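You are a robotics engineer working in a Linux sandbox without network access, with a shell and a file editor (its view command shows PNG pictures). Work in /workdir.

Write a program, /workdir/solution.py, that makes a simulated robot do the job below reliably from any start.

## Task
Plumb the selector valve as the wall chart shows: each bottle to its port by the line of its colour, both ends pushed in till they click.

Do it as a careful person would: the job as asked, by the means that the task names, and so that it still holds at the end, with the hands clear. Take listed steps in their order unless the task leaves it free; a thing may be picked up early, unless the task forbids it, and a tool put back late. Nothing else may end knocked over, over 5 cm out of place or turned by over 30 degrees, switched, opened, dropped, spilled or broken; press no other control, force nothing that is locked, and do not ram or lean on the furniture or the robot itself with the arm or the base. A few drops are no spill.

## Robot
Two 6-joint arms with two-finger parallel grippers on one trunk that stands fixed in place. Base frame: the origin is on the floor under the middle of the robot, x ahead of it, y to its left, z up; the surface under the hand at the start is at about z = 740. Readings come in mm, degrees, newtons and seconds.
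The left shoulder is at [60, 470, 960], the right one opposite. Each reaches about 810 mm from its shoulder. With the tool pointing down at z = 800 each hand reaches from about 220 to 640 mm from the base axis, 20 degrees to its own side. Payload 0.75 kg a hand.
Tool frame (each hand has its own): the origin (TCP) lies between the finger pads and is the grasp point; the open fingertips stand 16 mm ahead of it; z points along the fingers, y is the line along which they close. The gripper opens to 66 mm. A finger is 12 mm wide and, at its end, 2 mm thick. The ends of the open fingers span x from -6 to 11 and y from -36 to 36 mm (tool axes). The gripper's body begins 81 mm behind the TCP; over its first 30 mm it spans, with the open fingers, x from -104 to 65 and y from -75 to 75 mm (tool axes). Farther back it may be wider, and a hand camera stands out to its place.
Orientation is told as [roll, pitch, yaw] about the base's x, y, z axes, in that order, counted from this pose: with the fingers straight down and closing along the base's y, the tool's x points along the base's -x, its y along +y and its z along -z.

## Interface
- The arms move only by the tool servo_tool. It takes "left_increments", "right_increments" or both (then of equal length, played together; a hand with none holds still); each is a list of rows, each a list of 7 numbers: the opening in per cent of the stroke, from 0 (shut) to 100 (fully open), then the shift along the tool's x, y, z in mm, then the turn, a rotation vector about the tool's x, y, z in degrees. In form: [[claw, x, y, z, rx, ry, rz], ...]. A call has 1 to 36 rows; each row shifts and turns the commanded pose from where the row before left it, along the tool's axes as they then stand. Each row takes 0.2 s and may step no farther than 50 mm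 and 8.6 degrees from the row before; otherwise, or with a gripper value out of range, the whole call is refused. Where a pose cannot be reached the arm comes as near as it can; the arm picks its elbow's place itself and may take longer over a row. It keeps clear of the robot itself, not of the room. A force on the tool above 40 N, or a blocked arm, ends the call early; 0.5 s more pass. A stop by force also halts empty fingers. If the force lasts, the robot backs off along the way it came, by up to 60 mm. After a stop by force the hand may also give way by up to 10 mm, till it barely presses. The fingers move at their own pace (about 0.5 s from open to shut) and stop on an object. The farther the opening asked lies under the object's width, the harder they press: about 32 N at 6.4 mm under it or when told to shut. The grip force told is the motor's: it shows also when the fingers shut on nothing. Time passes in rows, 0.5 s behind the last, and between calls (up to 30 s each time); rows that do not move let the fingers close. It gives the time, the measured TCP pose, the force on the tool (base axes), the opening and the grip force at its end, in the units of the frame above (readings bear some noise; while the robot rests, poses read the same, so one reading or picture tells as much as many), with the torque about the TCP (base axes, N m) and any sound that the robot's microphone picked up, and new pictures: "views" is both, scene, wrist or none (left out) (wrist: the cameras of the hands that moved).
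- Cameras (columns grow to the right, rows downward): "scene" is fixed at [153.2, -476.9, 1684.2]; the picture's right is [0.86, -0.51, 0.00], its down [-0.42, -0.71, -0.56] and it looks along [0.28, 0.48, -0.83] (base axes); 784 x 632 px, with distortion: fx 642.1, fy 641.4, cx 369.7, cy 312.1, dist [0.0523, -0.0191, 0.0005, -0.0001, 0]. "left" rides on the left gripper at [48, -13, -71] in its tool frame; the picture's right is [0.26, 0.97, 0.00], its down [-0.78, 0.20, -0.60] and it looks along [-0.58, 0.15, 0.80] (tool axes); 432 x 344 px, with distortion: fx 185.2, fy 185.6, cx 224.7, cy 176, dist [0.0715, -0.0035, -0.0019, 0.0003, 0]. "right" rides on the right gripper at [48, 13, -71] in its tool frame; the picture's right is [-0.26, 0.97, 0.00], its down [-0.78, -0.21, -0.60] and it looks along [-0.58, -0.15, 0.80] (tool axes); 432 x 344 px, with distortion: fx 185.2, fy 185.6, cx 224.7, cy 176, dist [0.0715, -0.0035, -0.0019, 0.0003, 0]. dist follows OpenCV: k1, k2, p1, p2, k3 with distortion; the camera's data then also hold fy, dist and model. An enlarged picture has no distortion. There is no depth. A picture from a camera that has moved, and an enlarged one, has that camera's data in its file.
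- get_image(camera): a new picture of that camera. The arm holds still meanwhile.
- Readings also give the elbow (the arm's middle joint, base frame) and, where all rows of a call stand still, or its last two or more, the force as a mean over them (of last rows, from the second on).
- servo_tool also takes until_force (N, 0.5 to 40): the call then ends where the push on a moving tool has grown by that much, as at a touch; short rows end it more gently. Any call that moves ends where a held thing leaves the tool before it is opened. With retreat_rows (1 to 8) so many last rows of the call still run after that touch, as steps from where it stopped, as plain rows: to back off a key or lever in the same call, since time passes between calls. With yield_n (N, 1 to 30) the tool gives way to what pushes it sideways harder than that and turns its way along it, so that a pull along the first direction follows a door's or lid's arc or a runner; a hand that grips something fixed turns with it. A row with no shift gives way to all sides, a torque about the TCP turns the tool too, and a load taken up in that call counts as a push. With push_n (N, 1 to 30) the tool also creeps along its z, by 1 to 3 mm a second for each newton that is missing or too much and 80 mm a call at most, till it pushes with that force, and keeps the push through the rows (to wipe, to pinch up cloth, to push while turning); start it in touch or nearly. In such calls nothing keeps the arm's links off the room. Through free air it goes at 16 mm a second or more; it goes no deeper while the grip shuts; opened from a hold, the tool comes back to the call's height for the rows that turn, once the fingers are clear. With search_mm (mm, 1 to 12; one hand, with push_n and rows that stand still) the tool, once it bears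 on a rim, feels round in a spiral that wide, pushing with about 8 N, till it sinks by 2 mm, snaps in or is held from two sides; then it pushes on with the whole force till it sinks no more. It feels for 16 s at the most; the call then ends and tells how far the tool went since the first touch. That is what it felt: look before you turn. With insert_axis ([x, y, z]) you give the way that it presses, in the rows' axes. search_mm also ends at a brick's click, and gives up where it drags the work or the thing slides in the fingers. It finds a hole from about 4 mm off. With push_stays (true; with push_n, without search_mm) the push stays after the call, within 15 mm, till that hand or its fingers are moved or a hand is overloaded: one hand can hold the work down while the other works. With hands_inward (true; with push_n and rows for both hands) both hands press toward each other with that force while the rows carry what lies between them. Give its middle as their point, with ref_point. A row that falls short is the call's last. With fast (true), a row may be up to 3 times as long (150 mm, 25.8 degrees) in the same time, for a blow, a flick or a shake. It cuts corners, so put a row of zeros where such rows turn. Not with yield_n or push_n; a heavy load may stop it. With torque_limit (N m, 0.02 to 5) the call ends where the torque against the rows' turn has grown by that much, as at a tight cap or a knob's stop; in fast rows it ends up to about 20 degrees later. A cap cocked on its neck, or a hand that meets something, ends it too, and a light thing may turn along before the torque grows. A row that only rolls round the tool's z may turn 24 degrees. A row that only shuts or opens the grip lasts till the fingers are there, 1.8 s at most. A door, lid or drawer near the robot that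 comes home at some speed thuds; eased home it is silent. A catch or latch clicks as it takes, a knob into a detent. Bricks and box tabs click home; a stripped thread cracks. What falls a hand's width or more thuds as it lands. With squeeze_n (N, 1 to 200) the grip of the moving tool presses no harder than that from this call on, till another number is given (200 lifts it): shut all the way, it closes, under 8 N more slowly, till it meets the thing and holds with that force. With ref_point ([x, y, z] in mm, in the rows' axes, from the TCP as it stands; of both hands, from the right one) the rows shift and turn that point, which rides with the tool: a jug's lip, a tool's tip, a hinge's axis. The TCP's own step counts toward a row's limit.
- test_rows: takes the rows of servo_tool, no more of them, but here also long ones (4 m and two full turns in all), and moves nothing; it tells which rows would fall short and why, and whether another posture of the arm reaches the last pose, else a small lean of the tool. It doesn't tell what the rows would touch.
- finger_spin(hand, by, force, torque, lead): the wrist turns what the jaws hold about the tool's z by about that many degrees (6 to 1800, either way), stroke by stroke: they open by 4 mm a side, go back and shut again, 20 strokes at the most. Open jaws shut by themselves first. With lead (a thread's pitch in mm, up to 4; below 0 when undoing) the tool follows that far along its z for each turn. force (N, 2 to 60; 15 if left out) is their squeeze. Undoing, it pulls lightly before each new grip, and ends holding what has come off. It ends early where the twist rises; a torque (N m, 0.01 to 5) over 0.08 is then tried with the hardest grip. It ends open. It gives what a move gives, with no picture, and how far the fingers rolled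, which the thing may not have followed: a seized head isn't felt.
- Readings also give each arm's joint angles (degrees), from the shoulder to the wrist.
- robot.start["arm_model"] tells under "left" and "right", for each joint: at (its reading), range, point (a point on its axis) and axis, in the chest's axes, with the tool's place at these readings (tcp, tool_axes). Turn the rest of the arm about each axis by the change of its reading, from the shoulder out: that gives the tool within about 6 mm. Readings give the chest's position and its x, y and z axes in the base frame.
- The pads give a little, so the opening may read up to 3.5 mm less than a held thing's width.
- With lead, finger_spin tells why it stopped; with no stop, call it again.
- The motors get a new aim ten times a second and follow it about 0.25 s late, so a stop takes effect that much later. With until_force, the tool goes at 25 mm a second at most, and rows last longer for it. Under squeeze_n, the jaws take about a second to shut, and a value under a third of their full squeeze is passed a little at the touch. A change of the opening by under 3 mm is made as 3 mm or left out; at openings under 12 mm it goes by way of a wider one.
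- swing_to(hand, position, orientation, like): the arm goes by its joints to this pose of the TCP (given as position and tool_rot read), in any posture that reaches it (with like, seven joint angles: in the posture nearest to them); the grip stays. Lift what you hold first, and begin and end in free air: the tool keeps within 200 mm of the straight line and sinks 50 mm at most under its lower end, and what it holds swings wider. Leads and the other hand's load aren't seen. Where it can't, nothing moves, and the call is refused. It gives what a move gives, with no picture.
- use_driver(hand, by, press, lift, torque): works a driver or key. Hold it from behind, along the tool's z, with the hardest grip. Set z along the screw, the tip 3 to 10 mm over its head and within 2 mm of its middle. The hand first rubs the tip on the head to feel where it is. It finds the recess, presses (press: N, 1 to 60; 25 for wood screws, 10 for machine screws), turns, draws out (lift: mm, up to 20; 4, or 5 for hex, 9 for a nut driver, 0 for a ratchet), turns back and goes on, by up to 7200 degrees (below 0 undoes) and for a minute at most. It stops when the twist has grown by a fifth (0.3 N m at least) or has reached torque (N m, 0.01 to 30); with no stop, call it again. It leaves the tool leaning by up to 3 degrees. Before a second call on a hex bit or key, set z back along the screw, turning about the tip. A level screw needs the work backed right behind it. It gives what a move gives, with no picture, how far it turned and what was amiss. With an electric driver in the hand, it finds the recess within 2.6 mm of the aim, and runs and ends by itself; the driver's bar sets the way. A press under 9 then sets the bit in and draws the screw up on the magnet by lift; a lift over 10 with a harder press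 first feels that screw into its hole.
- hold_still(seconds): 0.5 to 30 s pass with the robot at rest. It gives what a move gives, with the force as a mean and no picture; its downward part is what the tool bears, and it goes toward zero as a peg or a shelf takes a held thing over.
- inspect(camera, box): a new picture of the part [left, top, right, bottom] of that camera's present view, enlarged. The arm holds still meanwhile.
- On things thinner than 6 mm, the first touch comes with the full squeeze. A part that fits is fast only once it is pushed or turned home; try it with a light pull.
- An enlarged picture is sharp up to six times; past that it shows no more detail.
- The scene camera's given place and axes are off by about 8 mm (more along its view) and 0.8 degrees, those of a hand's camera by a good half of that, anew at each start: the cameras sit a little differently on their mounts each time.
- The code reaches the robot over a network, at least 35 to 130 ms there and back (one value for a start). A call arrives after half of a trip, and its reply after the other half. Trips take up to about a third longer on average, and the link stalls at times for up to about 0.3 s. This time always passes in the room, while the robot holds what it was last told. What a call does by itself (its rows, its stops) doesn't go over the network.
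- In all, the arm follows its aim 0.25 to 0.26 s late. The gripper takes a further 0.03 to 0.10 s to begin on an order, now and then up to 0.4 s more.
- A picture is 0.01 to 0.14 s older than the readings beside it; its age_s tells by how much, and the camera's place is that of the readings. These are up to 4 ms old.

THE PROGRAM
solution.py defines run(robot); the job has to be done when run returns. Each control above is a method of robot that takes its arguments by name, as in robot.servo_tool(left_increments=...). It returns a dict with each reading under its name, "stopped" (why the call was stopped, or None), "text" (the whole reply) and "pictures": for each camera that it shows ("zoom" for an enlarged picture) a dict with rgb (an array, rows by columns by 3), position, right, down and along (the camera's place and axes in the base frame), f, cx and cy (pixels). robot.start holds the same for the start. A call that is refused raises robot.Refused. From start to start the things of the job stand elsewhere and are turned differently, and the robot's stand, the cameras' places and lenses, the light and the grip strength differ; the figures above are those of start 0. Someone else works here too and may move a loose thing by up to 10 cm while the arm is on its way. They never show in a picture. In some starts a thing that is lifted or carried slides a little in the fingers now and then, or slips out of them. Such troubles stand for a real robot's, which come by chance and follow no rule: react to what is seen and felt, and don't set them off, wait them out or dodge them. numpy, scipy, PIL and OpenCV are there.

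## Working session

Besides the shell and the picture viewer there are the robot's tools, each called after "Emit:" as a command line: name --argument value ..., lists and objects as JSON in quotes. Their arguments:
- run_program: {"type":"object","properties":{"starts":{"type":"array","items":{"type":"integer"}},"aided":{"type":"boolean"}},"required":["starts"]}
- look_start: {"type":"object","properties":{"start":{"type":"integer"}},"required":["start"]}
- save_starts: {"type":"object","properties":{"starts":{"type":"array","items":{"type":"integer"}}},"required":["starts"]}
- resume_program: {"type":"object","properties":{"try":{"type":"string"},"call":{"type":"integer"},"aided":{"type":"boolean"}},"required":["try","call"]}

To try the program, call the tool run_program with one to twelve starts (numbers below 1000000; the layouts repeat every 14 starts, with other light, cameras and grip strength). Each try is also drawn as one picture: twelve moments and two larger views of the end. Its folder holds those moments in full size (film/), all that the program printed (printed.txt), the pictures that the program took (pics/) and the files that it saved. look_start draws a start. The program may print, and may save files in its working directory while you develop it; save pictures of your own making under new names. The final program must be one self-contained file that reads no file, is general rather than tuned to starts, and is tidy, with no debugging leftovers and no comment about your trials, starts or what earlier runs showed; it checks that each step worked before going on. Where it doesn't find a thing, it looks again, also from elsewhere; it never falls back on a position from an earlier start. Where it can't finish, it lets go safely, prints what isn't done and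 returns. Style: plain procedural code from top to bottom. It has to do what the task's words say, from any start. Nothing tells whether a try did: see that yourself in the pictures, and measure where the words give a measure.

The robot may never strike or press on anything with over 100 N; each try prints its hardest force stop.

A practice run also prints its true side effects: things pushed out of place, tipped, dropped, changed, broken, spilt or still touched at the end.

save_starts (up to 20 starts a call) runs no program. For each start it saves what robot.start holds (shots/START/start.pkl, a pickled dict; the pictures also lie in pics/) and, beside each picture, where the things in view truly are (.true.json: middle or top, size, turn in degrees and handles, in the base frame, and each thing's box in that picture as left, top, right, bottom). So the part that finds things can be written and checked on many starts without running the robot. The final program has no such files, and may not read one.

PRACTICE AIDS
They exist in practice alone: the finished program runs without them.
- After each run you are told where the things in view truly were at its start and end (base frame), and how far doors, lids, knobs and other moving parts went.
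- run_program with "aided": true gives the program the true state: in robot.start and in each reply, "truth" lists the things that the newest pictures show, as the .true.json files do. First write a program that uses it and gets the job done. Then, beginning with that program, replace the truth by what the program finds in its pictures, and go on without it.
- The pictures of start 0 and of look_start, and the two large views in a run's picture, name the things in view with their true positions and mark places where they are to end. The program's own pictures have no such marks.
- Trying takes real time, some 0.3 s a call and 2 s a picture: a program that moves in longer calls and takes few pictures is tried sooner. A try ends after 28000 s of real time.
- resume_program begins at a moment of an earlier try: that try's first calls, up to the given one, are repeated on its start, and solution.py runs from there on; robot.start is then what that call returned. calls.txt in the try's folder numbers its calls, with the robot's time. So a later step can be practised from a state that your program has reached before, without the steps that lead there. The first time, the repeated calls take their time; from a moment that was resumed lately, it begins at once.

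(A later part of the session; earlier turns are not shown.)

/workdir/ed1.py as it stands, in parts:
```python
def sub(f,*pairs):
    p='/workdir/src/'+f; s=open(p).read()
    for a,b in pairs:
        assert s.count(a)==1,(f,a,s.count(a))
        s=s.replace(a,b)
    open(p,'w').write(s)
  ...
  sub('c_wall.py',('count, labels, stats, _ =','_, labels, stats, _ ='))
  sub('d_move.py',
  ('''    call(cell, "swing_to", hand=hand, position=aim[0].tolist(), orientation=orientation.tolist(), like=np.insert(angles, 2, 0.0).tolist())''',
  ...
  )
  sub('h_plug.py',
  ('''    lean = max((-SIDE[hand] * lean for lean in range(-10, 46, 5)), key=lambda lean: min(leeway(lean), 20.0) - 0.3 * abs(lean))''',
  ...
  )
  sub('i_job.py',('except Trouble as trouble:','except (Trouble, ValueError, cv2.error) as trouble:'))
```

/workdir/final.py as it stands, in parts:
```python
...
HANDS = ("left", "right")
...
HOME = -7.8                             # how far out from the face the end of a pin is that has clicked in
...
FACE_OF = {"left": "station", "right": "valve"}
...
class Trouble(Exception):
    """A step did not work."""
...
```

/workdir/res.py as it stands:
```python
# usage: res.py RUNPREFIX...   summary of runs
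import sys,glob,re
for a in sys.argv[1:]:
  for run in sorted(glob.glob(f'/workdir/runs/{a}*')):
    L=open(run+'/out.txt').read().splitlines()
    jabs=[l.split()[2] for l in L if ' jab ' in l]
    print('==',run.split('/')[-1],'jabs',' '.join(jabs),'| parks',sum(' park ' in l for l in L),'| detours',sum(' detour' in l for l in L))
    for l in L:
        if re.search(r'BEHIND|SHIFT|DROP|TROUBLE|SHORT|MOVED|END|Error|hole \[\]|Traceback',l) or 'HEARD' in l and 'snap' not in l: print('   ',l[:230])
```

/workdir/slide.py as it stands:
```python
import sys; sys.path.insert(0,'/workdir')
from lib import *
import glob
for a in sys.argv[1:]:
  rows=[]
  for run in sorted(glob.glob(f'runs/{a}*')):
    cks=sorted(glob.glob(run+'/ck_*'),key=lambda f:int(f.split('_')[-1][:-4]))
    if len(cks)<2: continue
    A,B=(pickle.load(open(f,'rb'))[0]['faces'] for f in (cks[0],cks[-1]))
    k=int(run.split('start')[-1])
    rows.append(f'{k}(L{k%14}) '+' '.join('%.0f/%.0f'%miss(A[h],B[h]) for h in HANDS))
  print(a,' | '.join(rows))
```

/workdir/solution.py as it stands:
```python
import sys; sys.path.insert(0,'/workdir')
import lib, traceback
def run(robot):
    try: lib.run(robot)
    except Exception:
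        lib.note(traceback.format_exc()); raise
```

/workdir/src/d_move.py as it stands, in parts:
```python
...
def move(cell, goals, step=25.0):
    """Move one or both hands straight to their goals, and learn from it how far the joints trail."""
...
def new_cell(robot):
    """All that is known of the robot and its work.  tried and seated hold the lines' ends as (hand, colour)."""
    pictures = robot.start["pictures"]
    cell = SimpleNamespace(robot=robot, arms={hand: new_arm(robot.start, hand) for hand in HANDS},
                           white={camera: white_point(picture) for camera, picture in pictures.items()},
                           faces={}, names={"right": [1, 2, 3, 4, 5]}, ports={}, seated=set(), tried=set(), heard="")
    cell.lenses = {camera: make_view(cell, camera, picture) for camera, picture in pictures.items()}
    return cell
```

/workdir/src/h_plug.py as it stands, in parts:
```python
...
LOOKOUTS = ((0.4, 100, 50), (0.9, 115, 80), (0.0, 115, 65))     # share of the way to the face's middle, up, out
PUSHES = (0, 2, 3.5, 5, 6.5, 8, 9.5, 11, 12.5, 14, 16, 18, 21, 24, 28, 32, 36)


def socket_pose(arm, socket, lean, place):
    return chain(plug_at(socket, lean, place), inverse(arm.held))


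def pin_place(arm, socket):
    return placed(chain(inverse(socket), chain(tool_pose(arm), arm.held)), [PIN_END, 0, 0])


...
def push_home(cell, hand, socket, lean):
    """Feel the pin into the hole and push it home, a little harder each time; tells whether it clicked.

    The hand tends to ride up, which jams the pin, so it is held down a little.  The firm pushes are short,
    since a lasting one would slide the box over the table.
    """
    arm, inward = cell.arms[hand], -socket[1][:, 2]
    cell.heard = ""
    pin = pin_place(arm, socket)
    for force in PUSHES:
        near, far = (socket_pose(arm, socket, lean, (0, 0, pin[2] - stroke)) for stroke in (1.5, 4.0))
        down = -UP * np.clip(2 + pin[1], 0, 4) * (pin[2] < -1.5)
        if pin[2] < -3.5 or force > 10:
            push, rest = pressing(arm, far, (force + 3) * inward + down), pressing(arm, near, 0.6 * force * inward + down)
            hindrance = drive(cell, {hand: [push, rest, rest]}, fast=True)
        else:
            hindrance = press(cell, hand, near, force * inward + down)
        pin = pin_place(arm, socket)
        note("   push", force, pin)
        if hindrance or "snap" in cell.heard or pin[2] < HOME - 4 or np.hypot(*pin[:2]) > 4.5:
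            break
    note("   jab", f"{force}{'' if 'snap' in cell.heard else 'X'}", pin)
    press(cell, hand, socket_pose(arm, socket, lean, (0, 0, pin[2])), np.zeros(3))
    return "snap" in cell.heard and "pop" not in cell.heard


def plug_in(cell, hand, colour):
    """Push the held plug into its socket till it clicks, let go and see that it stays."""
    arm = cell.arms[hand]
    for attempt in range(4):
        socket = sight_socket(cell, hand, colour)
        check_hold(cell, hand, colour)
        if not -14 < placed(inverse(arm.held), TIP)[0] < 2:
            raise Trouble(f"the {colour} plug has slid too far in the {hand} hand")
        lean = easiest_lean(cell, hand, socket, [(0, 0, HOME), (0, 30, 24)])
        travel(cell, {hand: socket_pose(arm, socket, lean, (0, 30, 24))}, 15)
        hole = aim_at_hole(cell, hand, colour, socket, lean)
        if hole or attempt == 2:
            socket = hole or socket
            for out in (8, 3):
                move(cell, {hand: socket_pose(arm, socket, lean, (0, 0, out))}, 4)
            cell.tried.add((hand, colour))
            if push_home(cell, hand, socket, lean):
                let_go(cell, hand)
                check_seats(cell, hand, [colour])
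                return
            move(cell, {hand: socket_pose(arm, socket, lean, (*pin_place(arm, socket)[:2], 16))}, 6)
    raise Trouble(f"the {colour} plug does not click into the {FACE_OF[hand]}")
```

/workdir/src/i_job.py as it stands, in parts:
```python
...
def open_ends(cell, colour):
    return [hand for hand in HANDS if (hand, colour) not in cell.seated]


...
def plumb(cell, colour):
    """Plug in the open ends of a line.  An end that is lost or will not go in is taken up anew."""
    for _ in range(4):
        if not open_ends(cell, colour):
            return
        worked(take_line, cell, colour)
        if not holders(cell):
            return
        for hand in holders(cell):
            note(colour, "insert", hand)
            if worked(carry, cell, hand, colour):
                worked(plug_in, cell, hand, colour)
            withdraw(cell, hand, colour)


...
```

```bash
cd /workdir && python - <<'E'
from ed1 import sub
sub('h_plug.py',
('''PUSHES = (0, 2, 3.5, 5, 6.5, 8, 9.5, 11, 12.5, 14, 16, 18, 21, 24, 28, 32, 36)
''','''PUSHES = (0, 2, 3.5, 5, 6.5, 8, 9.5, 11, 12.5, 14, 16, 18, 21, 24, 28, 32, 36)
MOST_SHOVE = 45.0                       # how far pushes that do not click may slide a box in all
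'''),
('''            move(cell, {hand: socket_pose(arm, socket, lean, (*pin_place(arm, socket)[:2], 16))}, 6)
''','''            pin = pin_place(arm, socket)
            cell.shoved[hand] += max(HOME / 2 - pin[2], 0.0)
            move(cell, {hand: socket_pose(arm, socket, lean, (*pin[:2], 16))}, 6)
            if cell.shoved[hand] > MOST_SHOVE:
                raise Trouble(f"more pushing would shove the {FACE_OF[hand]} out of place")
'''),
('''    """Push the held plug into its socket till it clicks, let go and see that it stays."""''',
'''    """Push the held plug into its socket till it clicks, let go and see that it stays.

    Only when the hole does not show from close by, time after time, does it go by the view of the whole face.
    """'''))
sub('d_move.py',('''faces={}, names={"right": [1, 2, 3, 4, 5]}, ports={}, seated=set(), tried=set(), heard="")''',
'''faces={}, names={"right": [1, 2, 3, 4, 5]}, ports={}, seated=set(), tried=set(),
                           shoved=dict.fromkeys(HANDS, 0.0), heard="")'''))
sub('i_job.py',('''        if not open_ends(cell, colour):
            return''','''        if not open_ends(cell, colour) or max(cell.shoved.values()) > MOST_SHOVE:
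            return'''))
E
python build.py && sed -n 1,90p final.py && sed -n '/^def plug_in/,$p' final.py
```

```text
unused globals {'run'}
undefined in call {'arguments'}
undefined in worked {'arguments'}
1567 lines; longest 124 ; over 130: 0 ; over 120: 10
"""Plumb the selector valve as the wall chart shows.

The robot reads the chart, then looks at the bottle station and the valve from several sides, which also shows
the errors of each arm's readings.  Line by line, the left hand takes the station's end and the right hand the
valve's end; each aims its plug by its own camera, pushes it in till it clicks and sees that it stands home.

Units are mm, degrees and newtons.  A pose is a pair (position, axes); the axes are the columns of a matrix.
"""
from itertools import permutations, product
from types import SimpleNamespace

import cv2
import numpy as np
from scipy.optimize import least_squares
from scipy.spatial.transform import Rotation

HANDS = ("left", "right")
SIDE = {"left": 1.0, "right": -1.0}
UP = np.array([0.0, 0.0, 1.0])
TOOL_DOWN = np.diag([-1.0, 1.0, -1.0])
TABLE = 740.0
TIP = np.array([9.0, 0.0, 15.5])        # tool frame: midway between the fingertip corners that face the camera
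FINGER_SLANT = 0.41                     # of a finger's edge that faces the camera, x over z
PEEPHOLE = np.array([0.0, 0.0, -12.0])  # the middle of the gap through which the camera looks over a held plug
JOINTS = [0, 1, 3, 4, 5, 6]

# How far friction and weight let each joint trail its command, turning down and turning up.
PLAY = np.array([[-0.12, -1.8, -0.7, -0.18, -0.1, -0.15], [0.2, -0.25, 0.05, 0.12, 0.28, 0.18]])
STIFFNESS = np.array([2.4, 2.8, 3.0, 1.7, 1.7, 0.5])                        # N m for each degree that a joint trails
ERROR_SPREAD = np.array([1.0, 1.5, 1.5, 2.5, 2.5, 2.5, 0.7, 0.7, 0.7])      # of joint readings and the camera's turn

# Edges of one half of a gripper that is a little open, and points on both halves, in its tool frame.
OUTLINE = (((-6, 16, 16), (-28, 36, -55)), ((11, 16, 16), (28, 36, -55)), ((-22, 0, -78), (-22, 75, -78)),
           ((22, 0, -78), (22, 75, -78)), ((-22, 75, -106), (22, 75, -106)), ((-48, 22, -96), (-85, 22, -96)),
           ((-106, 22, -124), (-106, 22, -143)), ((72, 0, -74), (72, 35, -74)), ((-35, 35, -140), (-35, 35, -200)))
HULL = np.concatenate([np.linspace(a, b, 5) * [1, side, 1] for side in (-1, 1) for a, b in OUTLINE])
BULK = HULL[HULL[:, 2] < -30]           # the same without the ends of the fingers
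STAND = (-500, -700, 0), (190, 700, 840)        # a box round the robot's stand, with a margin

HUES = {"red": 0.0, "yellow": 44.0, "green": 133.0, "blue": 222.0, "purple": 270.0}

# A plug's frame lies in the middle of its eight-sided body, with x along the pin.
PLUG_RADIUS = 6.5
PLUG_HALF = 13.0
PIN_END = 23.0
COLLAR_END = -23.0
HOME = -7.8                             # how far out from the face the end of a pin is that has clicked in
PLUG_BOX = np.array(list(product((COLLAR_END - 6, PIN_END), (-7, 7), (-7, 7))))

# A face's frame lies in the middle of its row of sockets: x to the right, y up, z out towards the robot.
# Over each socket is a mark: a coloured label on the bottle station, a number on the valve.
FACE_OF = {"left": "station", "right": "valve"}
SOCKET_HEIGHT = 40.0
FACES = {"station": dict(width=270.0, pitch=50.0, mark_size=(46.0, 16.0),
                         boxes=[((-135, -40, -100), (135, 39, 0)), ((-125, 39, -75), (125, 135, -26))]),
         "valve": dict(width=240.0, pitch=43.1, mark_size=(17.6, 24.0),
                       boxes=[((-120, -40, -100), (120, 53, 0)), ((-25, 53, -75), (25, 76, -25))])}
MARK_PLACE = {**{colour: (0.0, 24.0) for colour in HUES},
              1: (-0.1, 26.6), 2: (-0.1, 27.4), 3: (0.7, 27.9), 4: (0.8, 27.6), 5: (-0.2, 28.4)}

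# How far a face may be from where it is thought to be, along and about the base's axes.
FACE_UNKNOWN = np.array([100, 100, 100, 3, 3, 30.0])
FACE_MOVED = np.array([100, 100, 1.5, 0.3, 0.3, 30])
FACE_KNOWN = np.array([2, 2, 2, 0.3, 0.3, 0.3])

DIGITS = """
..###... .+####.. ..####.. ....##+. .######.
.####... .######. .######. ...####. .######.
.+.##... .#+..##. .##..##+ ..+####. .##.....
...##... .....##. .....##. ..##+##. .##+#+..
...##... ....##+. ...###+. .##.+##. .######.
...##... ...###.. ...####. +#+.+##. .#+..##+
...##... ..##+... .....##+ ######## .....+#+
...##... .##+.... +##..+#+ ######## +#+..##+
.++####. +######. .######. ....+##. .######.
+######+ .######+ ..####+. .....#+. ..####..
"""
GLYPHS = np.array([[[".+#".index(c) / 2 for c in word] for word in row.split()]
                   for row in DIGITS.strip().splitlines()], np.float32).transpose(1, 0, 2)


class Trouble(Exception):
    """A step did not work."""


# ---------------------------------------------------------------- geometry

def turn(vector):
    return Rotation.from_rotvec(vector, degrees=True).as_matrix()

def plug_in(cell, hand, colour):
    """Push the held plug into its socket till it clicks, let go and see that it stays.

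    Only when the hole does not show from close by, time after time, does it go by the view of the whole face.
    """
    arm = cell.arms[hand]
    for attempt in range(4):
        socket = sight_socket(cell, hand, colour)
        check_hold(cell, hand, colour)
        if not -14 < placed(inverse(arm.held), TIP)[0] < 2:
            raise Trouble(f"the {colour} plug has slid too far in the {hand} hand")
        lean = easiest_lean(cell, hand, socket, [(0, 0, HOME), (0, 30, 24)])
        travel(cell, {hand: socket_pose(arm, socket, lean, (0, 30, 24))}, 15)
        hole = aim_at_hole(cell, hand, colour, socket, lean)
        if hole or attempt == 2:
            socket = hole or socket
            for out in (8, 3):
                move(cell, {hand: socket_pose(arm, socket, lean, (0, 0, out))}, 4)
            cell.tried.add((hand, colour))
            if push_home(cell, hand, socket, lean):
                let_go(cell, hand)
                check_seats(cell, hand, [colour])
                return
            pin = pin_place(arm, socket)
            cell.shoved[hand] += max(HOME / 2 - pin[2], 0.0)
            move(cell, {hand: socket_pose(arm, socket, lean, (*pin[:2], 16))}, 6)
            if cell.shoved[hand] > MOST_SHOVE:
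                raise Trouble(f"more pushing would shove the {FACE_OF[hand]} out of place")
    raise Trouble(f"the {colour} plug does not click into the {FACE_OF[hand]}")


# ---------------------------------------------------------------- the job

def worked(step, *arguments):
    """Carry out a step and tell whether it worked."""
    try:
        step(*arguments)
    except (Trouble, ValueError, cv2.error) as trouble:
        print(trouble)
        return False
    return True


def withdraw(cell, hand, colour):
    """Lay down what a hand holds, and take it to its place of rest."""
    arm = cell.arms[hand]
    if arm.held and gripping(arm):
        worked(lay_down, cell, hand, colour)
    if arm.claw < 100:
        worked(let_go, cell, hand)
    arm.claw = 100.0
    worked(travel, cell, {hand: rest_pose(hand)})
    worked(swing_to, cell, hand, rest_pose(hand))


def open_ends(cell, colour):
    return [hand for hand in HANDS if (hand, colour) not in cell.seated]


def holders(cell):
    return [hand for hand in HANDS if cell.arms[hand].held]


def take_line(cell, colour):
    """Take up the open ends of a line, both at once if that can be done."""
    for attempt, hand in product(range(4), open_ends(cell, colour)):
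        if hand in holders(cell):
            continue
        if attempt >= 2 and holders(cell):
            worked(drag_line, cell, other(hand))
        if not worked(pick_up, cell, hand, colour):
            withdraw(cell, hand, colour)
    if holders(cell):
        draw_back(cell, holders(cell), 25, 60)
    for hand in holders(cell):
        if not worked(check_hold, cell, hand, colour):
            withdraw(cell, hand, colour)


def plumb(cell, colour):
    """Plug in the open ends of a line.  An end that is lost or will not go in is taken up anew."""
    for _ in range(4):
        if not open_ends(cell, colour) or max(cell.shoved.values()) > MOST_SHOVE:
            return
        worked(take_line, cell, colour)
        if not holders(cell):
            return
        for hand in holders(cell):
            if worked(carry, cell, hand, colour):
                worked(plug_in, cell, hand, colour)
            withdraw(cell, hand, colour)


def prepare(cell):
    """Read the chart, and find the station and the valve."""
    for hand in HANDS:
        swing_to(cell, hand, rest_pose(hand))
    cell.ports = read_chart(cell)
    for hand in HANDS:
        find_fingertips(cell, hand)
        survey(cell, hand)
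        travel(cell, {hand: rest_pose(hand)})


def plumb_all(cell):
    prepare(cell)
    order = far_to_near(cell)
    for _ in range(3):
        for colour in order:
            plumb(cell, colour)
        for hand in HANDS:
            worked(check_seats, cell, hand, [colour for colour in order if (hand, colour) in cell.tried])
            withdraw(cell, hand, None)
        if len(cell.seated) == 2 * len(HUES):
            return


def run(robot):
    cell = new_cell(robot)
    if not worked(plumb_all, cell):
        for hand in HANDS:
            withdraw(cell, hand, None)
    missing = [f"{colour} at the {FACE_OF[hand]}" for colour in HUES for hand in open_ends(cell, colour)]
    print("not done: " + ", ".join(missing) if missing else "all five lines are plugged in at both ends")
```

```bash
cd /workdir && cat drv_drop.py && cp drv_drop.py solution.py
```

```text
import sys; sys.path.insert(0,'/workdir')
import lib, traceback, numpy as np, dev
dev.Rec.cap=1400
def run(robot):
    rng=np.random.default_rng(int(abs(robot.start['left_position'][0]*10+robot.start['right_position'][1]*1000)))
    plan={}
    for c in rng.permutation(list(lib.HUES))[:3]: plan[str(c)]=(str(rng.choice(['left','right'])),str(rng.choice(['lift','mid','look','aim'])))
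    def drop(cell,hand,colour,phase):
        if plan.get(colour)==(hand,phase) and cell.arms[hand].held:
            plan.pop(colour); lib.note('DROP',colour,hand,phase,lib.tool_pose(cell.arms[hand])[0])
            lib.set_claw(cell,hand,60.0); lib.set_claw(cell,hand,0.0); return True
    carry,sight,aim=lib.carry,lib.sight_socket,lib.aim_at_hole; state={}
    def carry2(cell,hand,colour):
        state['c']=colour
        if any([drop(cell,h,colour,'lift') for h in lib.HANDS]): raise lib.Trouble('a move ended early: the held thing left the tool')
        carry(cell,hand,colour)
        if any([drop(cell,h,colour,'mid') for h in lib.HANDS]): raise lib.Trouble('a move ended early: the held thing left the tool')
    def sight2(cell,hand,colour):
        r=sight(cell,hand,colour); drop(cell,hand,colour,'look'); return r
    def aim2(cell,hand,socket):
        r=aim(cell,hand,socket)
        if drop(cell,hand,state['c'],'aim'): raise lib.Trouble('a move ended early: the held thing left the tool')
        return r
    lib.carry,lib.sight_socket,lib.aim_at_hole=carry2,sight2,aim2
    try: lib.run(robot)
    except Exception:
        lib.note(traceback.format_exc()); raise
```

Emit:
run_program --starts '[26,204,248,1007]' --aided true

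```text
start 26: the program crashed; ended at 192 s after 133 calls; force stops 0; side effects: ln blue line a is still touched; ln blue line b is still touched; picture: runs/050_start26/film.png
truly, at the start (base frame, mm): green line middle [270.0, 69.0, 743.0]; green connector middle [249.0, 308.0, 747.0], turned 1.0 degrees; green connector middle [291.0, -171.0, 747.0], turned -3.0 degrees; red line middle [326.0, 55.0, 743.0]; red connector middle [313.0, 295.0, 747.0], turned -9.0 degrees; red connector middle [339.0, -186.0, 747.0], turned -2.0 degrees; purple line middle [367.0, 107.0, 743.0]; purple connector middle [354.0, 347.0, 747.0], turned -4.0 degrees; purple connector middle [379.0, -134.0, 747.0], turned -2.0 degrees; yellow line middle [407.0, 73.0, 743.0]; yellow connector middle [405.0, 314.0, 747.0], turned -6.0 degrees; yellow connector middle [409.0, -167.0, 747.0], turned -6.0 degrees; blue line middle [454.0, 138.0, 743.0]; blue connector middle [475.0, 378.0, 747.0], turned -11.0 degrees; blue connector middle [432.0, -102.0, 747.0], turned -12.0 degrees; bottle station middle [587.0, 235.0, 826.0], turned -77.0 degrees
truly, at the end (base frame, mm): green line middle [270.0, 69.0, 743.0]; green connector middle [249.0, 308.0, 747.0], turned 1.0 degrees; green connector middle [291.0, -171.0, 747.0], turned -3.0 degrees; red line middle [325.0, 54.0, 743.0]; red connector middle [313.0, 295.0, 747.0], turned -4.0 degrees; red connector middle [339.0, -186.0, 747.0], turned 1.0 degrees; purple line middle [367.0, 107.0, 743.0]; purple connector middle [354.0, 347.0, 747.0], turned 5.0 degrees; purple connector middle [379.0, -134.0, 747.0], turned 3.0 degrees; yellow line middle [400.0, 73.0, 743.0]; yellow connector middle [405.0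, 313.0, 747.0], turned -2.0 degrees; yellow connector middle [409.0, -168.0, 747.0], turned 0.0 degrees; blue line middle [379.0, -1.0, 804.0]; blue connector middle [504.0, 167.0, 809.0], turned 178.0 degrees; blue connector middle [424.0, -164.0, 859.0], turned -54.0 degrees; bottle station middle [587.0, 235.0, 826.0], turned -77.0 degrees
a move ended early: the held thing left the tool
the right hand has lost hold of the blue plug
Traceback (most recent call last):
  File "solution.py", line 25, in run
    try: lib.run(robot)
         ~~~~~~~^^^^^^^
  File "/workdir/src/i_job.py", line 98, in run
    if not worked(plumb_all, cell):
           ~~~~~~^^^^^^^^^^^^^^^^^
  File "/workdir/src/i_job.py", line 7, in worked
    step(*arguments)
    ~~~~^^^^^^^^^^^^
  File "/workdir/src/i_job.py", line 86, in plumb_all
    plumb(cell, colour)
    ~~~~~^^^^^^^^^^^^^^
  File "/workdir/src/i_job.py", line 63, in plumb
    worked(plug_in, cell, hand, colour)
    ~~~~~~^^^^^^^^^^^^^^^^^^^^^^^^^^^^^
  File "/workdir/src/i_job.py", line 7, in worked
    step(*arguments)
    ~~~~^^^^^^^^^^^^
  File "/workdir/src/h_plug.py", line 129, in plug_in
    hole = aim_at_hole(cell, hand, colour, socket, lean)
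TypeError: run.<locals>.aim2() takes 3 positional arguments but 5 were given

start 204: the program crashed; ended at 176 s after 118 calls; force stops 0; side effects: ln blue line a is still touched; ln blue line b is still touched; picture: runs/050_start204/film.png
truly, at the start (base frame, mm): green line middle [236.0, 55.0, 743.0]; green connector middle [233.0, 296.0, 747.0], turned -4.0 degrees; green connector middle [238.0, -186.0, 747.0], turned -8.0 degrees; red line middle [265.0, 126.0, 743.0]; red connector middle [257.0, 366.0, 747.0], turned -10.0 degrees; red connector middle [274.0, -115.0, 747.0], turned -3.0 degrees; purple line middle [311.0, 42.0, 743.0]; purple connector middle [318.0, 282.0, 747.0], turned -9.0 degrees; purple connector middle [304.0, -199.0, 747.0], turned -6.0 degrees; yellow line middle [362.0, 112.0, 743.0]; yellow connector middle [358.0, 353.0, 747.0], turned -6.0 degrees; yellow connector middle [365.0, -129.0, 747.0], turned -5.0 degrees; blue line middle [457.0, 139.0, 743.0]; blue connector middle [470.0, 380.0, 747.0], turned -9.0 degrees; blue connector middle [444.0, -101.0, 747.0], turned -10.0 degrees; selector valve middle [577.0, -76.0, 797.0], turned -86.0 degrees
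truly, at the end (base frame, mm): green line middle [236.0, 55.0, 743.0]; green connector middle [233.0, 296.0, 747.0], turned -4.0 degrees; red line middle [265.0, 126.0, 743.0]; red connector middle [257.0, 366.0, 747.0], turned -10.0 degrees; red connector middle [274.0, -115.0, 747.0], turned -3.0 degrees; purple line middle [311.0, 42.0, 743.0]; purple connector middle [318.0, 282.0, 747.0], turned -9.0 degrees; yellow line middle [362.0, 112.0, 743.0]; yellow connector middle [358.0, 353.0, 747.0], turned -6.0 degrees; yellow connector middle [365.0, -129.0, 747.0], turned -5.0 degrees; blue line middle [372.0, 25.0, 795.0]; blue connector middle [528.0, 158.0, 807.0], turned -176.0 degrees; blue connector middle [380.0, -137.0, 859.0], turned -56.0 degrees; bottle station middle [620.0, 218.0, 826.0], turned -84.0 degrees; selector valve middle [577.0, -76.0, 797.0], turned -86.0 degrees
Traceback (most recent call last):
  File "solution.py", line 25, in run
    try: lib.run(robot)
         ~~~~~~~^^^^^^^
  File "/workdir/src/i_job.py", line 98, in run
    if not worked(plumb_all, cell):
           ~~~~~~^^^^^^^^^^^^^^^^^
  File "/workdir/src/i_job.py", line 7, in worked
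    step(*arguments)
    ~~~~^^^^^^^^^^^^
  File "/workdir/src/i_job.py", line 86, in plumb_all
    plumb(cell, colour)
    ~~~~~^^^^^^^^^^^^^^
  File "/workdir/src/i_job.py", line 63, in plumb
    worked(plug_in, cell, hand, colour)
    ~~~~~~^^^^^^^^^^^^^^^^^^^^^^^^^^^^^
  File "/workdir/src/i_job.py", line 7, in worked
    step(*arguments)
    ~~~~^^^^^^^^^^^^
  File "/workdir/src/h_plug.py", line 129, in plug_in
    hole = aim_at_hole(cell, hand, colour, socket, lean)
TypeError: run.<locals>.aim2() takes 3 positional arguments but 5 were given

start 248: the program crashed; ended at 104 s after 77 calls; force stops 0; side effects: ln blue line a is still touched; ln blue line b is still touched; ln blue line a does not stay where it was left; picture: runs/050_start248/film.png
truly, at the start (base frame, mm): green line middle [222.0, -102.0, 743.0]; green connector middle [220.0, 139.0, 747.0], turned -4.0 degrees; green connector middle [224.0, -342.0, 747.0], turned -8.0 degrees; red line middle [274.0, -87.0, 743.0]; red connector middle [285.0, 153.0, 747.0], turned -15.0 degrees; red connector middle [263.0, -328.0, 747.0], turned -8.0 degrees; purple line middle [329.0, -42.0, 743.0]; purple connector middle [329.0, 199.0, 747.0], turned -7.0 degrees; purple connector middle [330.0, -283.0, 747.0], turned -5.0 degrees; yellow line middle [359.0, -60.0, 743.0]; yellow connector middle [359.0, 181.0, 747.0], turned -9.0 degrees; yellow connector middle [359.0, -301.0, 747.0], turned -8.0 degrees; blue line middle [391.0, -107.0, 743.0]; blue connector middle [394.0, 134.0, 747.0], turned -6.0 degrees; blue connector middle [388.0, -347.0, 747.0], turned -8.0 degrees; bottle station middle [568.0, 85.0, 826.0], turned -68.0 degrees
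truly, at the end (base frame, mm): green line middle [222.0, -102.0, 743.0]; green connector middle [220.0, 139.0, 747.0], turned -4.0 degrees; green connector middle [224.0, -342.0, 747.0], turned -8.0 degrees; red line middle [274.0, -87.0, 743.0]; red connector middle [285.0, 153.0, 747.0], turned -15.0 degrees; red connector middle [263.0, -328.0, 747.0], turned -8.0 degrees; purple line middle [329.0, -42.0, 743.0]; purple connector middle [329.0, 199.0, 747.0], turned -7.0 degrees; purple connector middle [330.0, -283.0, 747.0], turned -5.0 degrees; yellow line middle [356.0, -60.0, 743.0]; yellow connector middle [359.0, 180.0, 747.0], turned -3.0 degrees; yellow connector middle [359.0, -301.0, 747.0], turned -2.0 degrees; blue line middle [347.0, -147.0, 797.0]; blue connector middle [499.0, 5.0, 808.0], turned -69.0 degrees; blue connector middle [358.0, -314.0, 855.0], turned 30.0 degrees; bottle station middle [568.0, 85.0, 826.0], turned -68.0 degrees
Traceback (most recent call last):
  File "solution.py", line 25, in run
    try: lib.run(robot)
         ~~~~~~~^^^^^^^
  File "/workdir/src/i_job.py", line 98, in run
    if not worked(plumb_all, cell):
           ~~~~~~^^^^^^^^^^^^^^^^^
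  File "/workdir/src/i_job.py", line 7, in worked
    step(*arguments)
    ~~~~^^^^^^^^^^^^
  File "/workdir/src/i_job.py", line 86, in plumb_all
    plumb(cell, colour)
    ~~~~~^^^^^^^^^^^^^^
  File "/workdir/src/i_job.py", line 63, in plumb
    worked(plug_in, cell, hand, colour)
    ~~~~~~^^^^^^^^^^^^^^^^^^^^^^^^^^^^^
  File "/workdir/src/i_job.py", line 7, in worked
    step(*arguments)
    ~~~~^^^^^^^^^^^^
  File "/workdir/src/h_plug.py", line 129, in plug_in
    hole = aim_at_hole(cell, hand, colour, socket, lean)
TypeError: run.<locals>.aim2() takes 3 positional arguments but 5 were given

start 1007: the program crashed; ended at 89 s after 69 calls; force stops 0; side effects: ln blue line a is still touched; ln blue line b is still touched; picture: runs/050_start1007/film.png
truly, at the start (base frame, mm): green line middle [236.0, 53.0, 743.0]; green connector middle [223.0, 293.0, 747.0], turned -1.0 degrees; green connector middle [248.0, -188.0, 747.0], turned -5.0 degrees; red line middle [284.0, 49.0, 743.0]; red connector middle [285.0, 290.0, 747.0], turned -13.0 degrees; red connector middle [282.0, -192.0, 747.0], turned -6.0 degrees; purple line middle [326.0, 17.0, 743.0]; purple connector middle [329.0, 257.0, 747.0], turned -8.0 degrees; purple connector middle [324.0, -224.0, 747.0], turned -5.0 degrees; yellow line middle [359.0, 40.0, 743.0]; yellow connector middle [359.0, 281.0, 747.0], turned -9.0 degrees; yellow connector middle [359.0, -201.0, 747.0], turned -8.0 degrees; blue line middle [398.0, 42.0, 743.0]; blue connector middle [398.0, 283.0, 747.0], turned -5.0 degrees; blue connector middle [398.0, -199.0, 747.0], turned -7.0 degrees; bottle station middle [492.0, 179.0, 826.0], turned -93.0 degrees
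truly, at the end (base frame, mm): green line middle [236.0, 53.0, 743.0]; green connector middle [223.0, 293.0, 747.0], turned -1.0 degrees; red line middle [284.0, 49.0, 743.0]; red connector middle [285.0, 290.0, 747.0], turned -13.0 degrees; red connector middle [282.0, -192.0, 747.0], turned -6.0 degrees; purple line middle [325.0, 16.0, 743.0]; purple connector middle [329.0, 257.0, 747.0], turned -20.0 degrees; purple connector middle [324.0, -224.0, 747.0], turned -9.0 degrees; yellow line middle [347.0, 39.0, 743.0]; yellow connector middle [359.0, 279.0, 747.0], turned -7.0 degrees; yellow connector middle [359.0, -200.0, 747.0], turned 0.0 degrees; blue line middle [265.0, -18.0, 805.0]; blue connector middle [395.0, 134.0, 809.0], turned -126.0 degrees; blue connector middle [304.0, -198.0, 860.0], turned -52.0 degrees; bottle station middle [492.0, 179.0, 826.0], turned -93.0 degrees; selector valve middle [533.0, -111.0, 797.0], turned -106.0 degrees
Traceback (most recent call last):
  File "solution.py", line 25, in run
    try: lib.run(robot)
         ~~~~~~~^^^^^^^
  File "/workdir/src/i_job.py", line 98, in run
    if not worked(plumb_all, cell):
           ~~~~~~^^^^^^^^^^^^^^^^^
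  File "/workdir/src/i_job.py", line 7, in worked
    step(*arguments)
    ~~~~^^^^^^^^^^^^
  File "/workdir/src/i_job.py", line 86, in plumb_all
    plumb(cell, colour)
    ~~~~~^^^^^^^^^^^^^^
  File "/workdir/src/i_job.py", line 63, in plumb
    worked(plug_in, cell, hand, colour)
    ~~~~~~^^^^^^^^^^^^^^^^^^^^^^^^^^^^^
  File "/workdir/src/i_job.py", line 7, in worked
    step(*arguments)
    ~~~~^^^^^^^^^^^^
  File "/workdir/src/h_plug.py", line 129, in plug_in
    hole = aim_at_hole(cell, hand, colour, socket, lean)
TypeError: run.<locals>.aim2() takes 3 positional arguments but 5 were given
```

```bash
cd /workdir && python res.py 050 | cut -c1-170; python slide.py 050
```

```text
== 050_start1007 jabs  | parks 0 | detours 0
    69 Traceback (most recent call last):
    TypeError: run.<locals>.aim2() takes 3 positional arguments but 5 were given
== 050_start204 jabs  | parks 1 | detours 0
    90    BEHIND (np.float64(12.143315487348731), np.float64(1.2562781115441808))
    118 Traceback (most recent call last):
    TypeError: run.<locals>.aim2() takes 3 positional arguments but 5 were given
== 050_start248 jabs  | parks 0 | detours 0
    77 Traceback (most recent call last):
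    TypeError: run.<locals>.aim2() takes 3 positional arguments but 5 were given
== 050_start26 jabs  | parks 1 | detours 0
    80 DROP blue right mid [ 407.31 -156.17  881.78]
    81    HEARD thud
    82 TROUBLE carry2 a move ended early: the held thing left the tool
    94 TROUBLE plug_in the right hand has lost hold of the blue plug
    133 Traceback (most recent call last):
    TypeError: run.<locals>.aim2() takes 3 positional arguments but 5 were given
050 
```

```bash
cd /workdir && ls && cat drv_drop.py && cat drv_shift.py && cat res.py && wc -l final.py src/*.py
```

```text
__pycache__
ba.pkl
build.py
cover.pkl
cover.py
cover2.py
cover3.py
dev.py
drv.py
drv_drop.py
drv_shift.py
ed1.py
exp.py
final.py
geo.py
lib.py
mkrs.sh
mont.py
obs.pkl
old
out.txt
pics
pk.py
res.py
runs
scanst.npy
scanst.py
shots
slide.py
solution.py
src
start0
stats.py
tmp1.py
tmp2.py
tmp3.py
tmp4.py
tmp5.py
u1.py
u2.py
u3.py
view
import sys; sys.path.insert(0,'/workdir')
import lib, traceback, numpy as np, dev
dev.Rec.cap=1400
def run(robot):
    rng=np.random.default_rng(int(abs(robot.start['left_position'][0]*10+robot.start['right_position'][1]*1000)))
    plan={}
    for c in rng.permutation(list(lib.HUES))[:3]: plan[str(c)]=(str(rng.choice(['left','right'])),str(rng.choice(['lift','mid','look','aim'])))
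    def drop(cell,hand,colour,phase):
        if plan.get(colour)==(hand,phase) and cell.arms[hand].held:
            plan.pop(colour); lib.note('DROP',colour,hand,phase,lib.tool_pose(cell.arms[hand])[0])
            lib.set_claw(cell,hand,60.0); lib.set_claw(cell,hand,0.0); return True
    carry,sight,aim=lib.carry,lib.sight_socket,lib.aim_at_hole; state={}
    def carry2(cell,hand,colour):
        state['c']=colour
        if any([drop(cell,h,colour,'lift') for h in lib.HANDS]): raise lib.Trouble('a move ended early: the held thing left the tool')
        carry(cell,hand,colour)
        if any([drop(cell,h,colour,'mid') for h in lib.HANDS]): raise lib.Trouble('a move ended early: the held thing left the tool')
    def sight2(cell,hand,colour):
        r=sight(cell,hand,colour); drop(cell,hand,colour,'look'); return r
    def aim2(cell,hand,socket):
        r=aim(cell,hand,socket)
        if drop(cell,hand,state['c'],'aim'): raise lib.Trouble('a move ended early: the held thing left the tool')
        return r
    lib.carry,lib.sight_socket,lib.aim_at_hole=carry2,sight2,aim2
    try: lib.run(robot)
    except Exception:
        lib.note(traceback.format_exc()); raise
import sys; sys.path.insert(0,'/workdir')
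import lib, traceback, numpy as np, dev
dev.Rec.cap=1200
def run(robot):
    rng=np.random.default_rng(int(abs(robot.start['left_position'][0]*10+robot.start['right_position'][1]*1000)))
    carry=lib.carry; todo={(str(c),str(rng.choice(['left','right']))) for c in lib.HUES}
    def carry2(cell,hand,colour):
        if (colour,hand) in todo:
            todo.remove((colour,hand)); a=rng.uniform(0,6.28); d=rng.uniform(30,100)*np.array([np.cos(a),np.sin(a),0])
            d[0]=min(d[0],50); f=cell.faces[hand]; yaw=rng.uniform(-15,15)
            cell.faces[hand]=f[0]+d,lib.turn([0,0,yaw])@f[1]; lib.note('SHIFT',colour,hand,d,round(yaw))
        carry(cell,hand,colour)
    lib.carry=carry2
    try: lib.run(robot)
    except Exception:
        lib.note(traceback.format_exc()); raise
# usage: res.py RUNPREFIX...   summary of runs
import sys,glob,re
for a in sys.argv[1:]:
  for run in sorted(glob.glob(f'/workdir/runs/{a}*')):
    L=open(run+'/out.txt').read().splitlines()
    jabs=[l.split()[2] for l in L if ' jab ' in l]
    print('==',run.split('/')[-1],'jabs',' '.join(jabs),'| parks',sum(' park ' in l for l in L),'| detours',sum(' detour' in l for l in L))
    for l in L:
        if re.search(r'BEHIND|SHIFT|DROP|TROUBLE|SHORT|MOVED|END|Error|hole \[\]|Traceback',l) or 'HEARD' in l and 'snap' not in l: print('   ',l[:230])
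  1567 final.py
   194 src/a_base.py
   230 src/b_see.py
   202 src/c_face.py
    29 src/c_wall.py
   234 src/d_move.py
   137 src/e_survey.py
   139 src/f_find.py
   175 src/g_grip.py
   144 src/h_plug.py
   103 src/i_job.py
  3154 total
```

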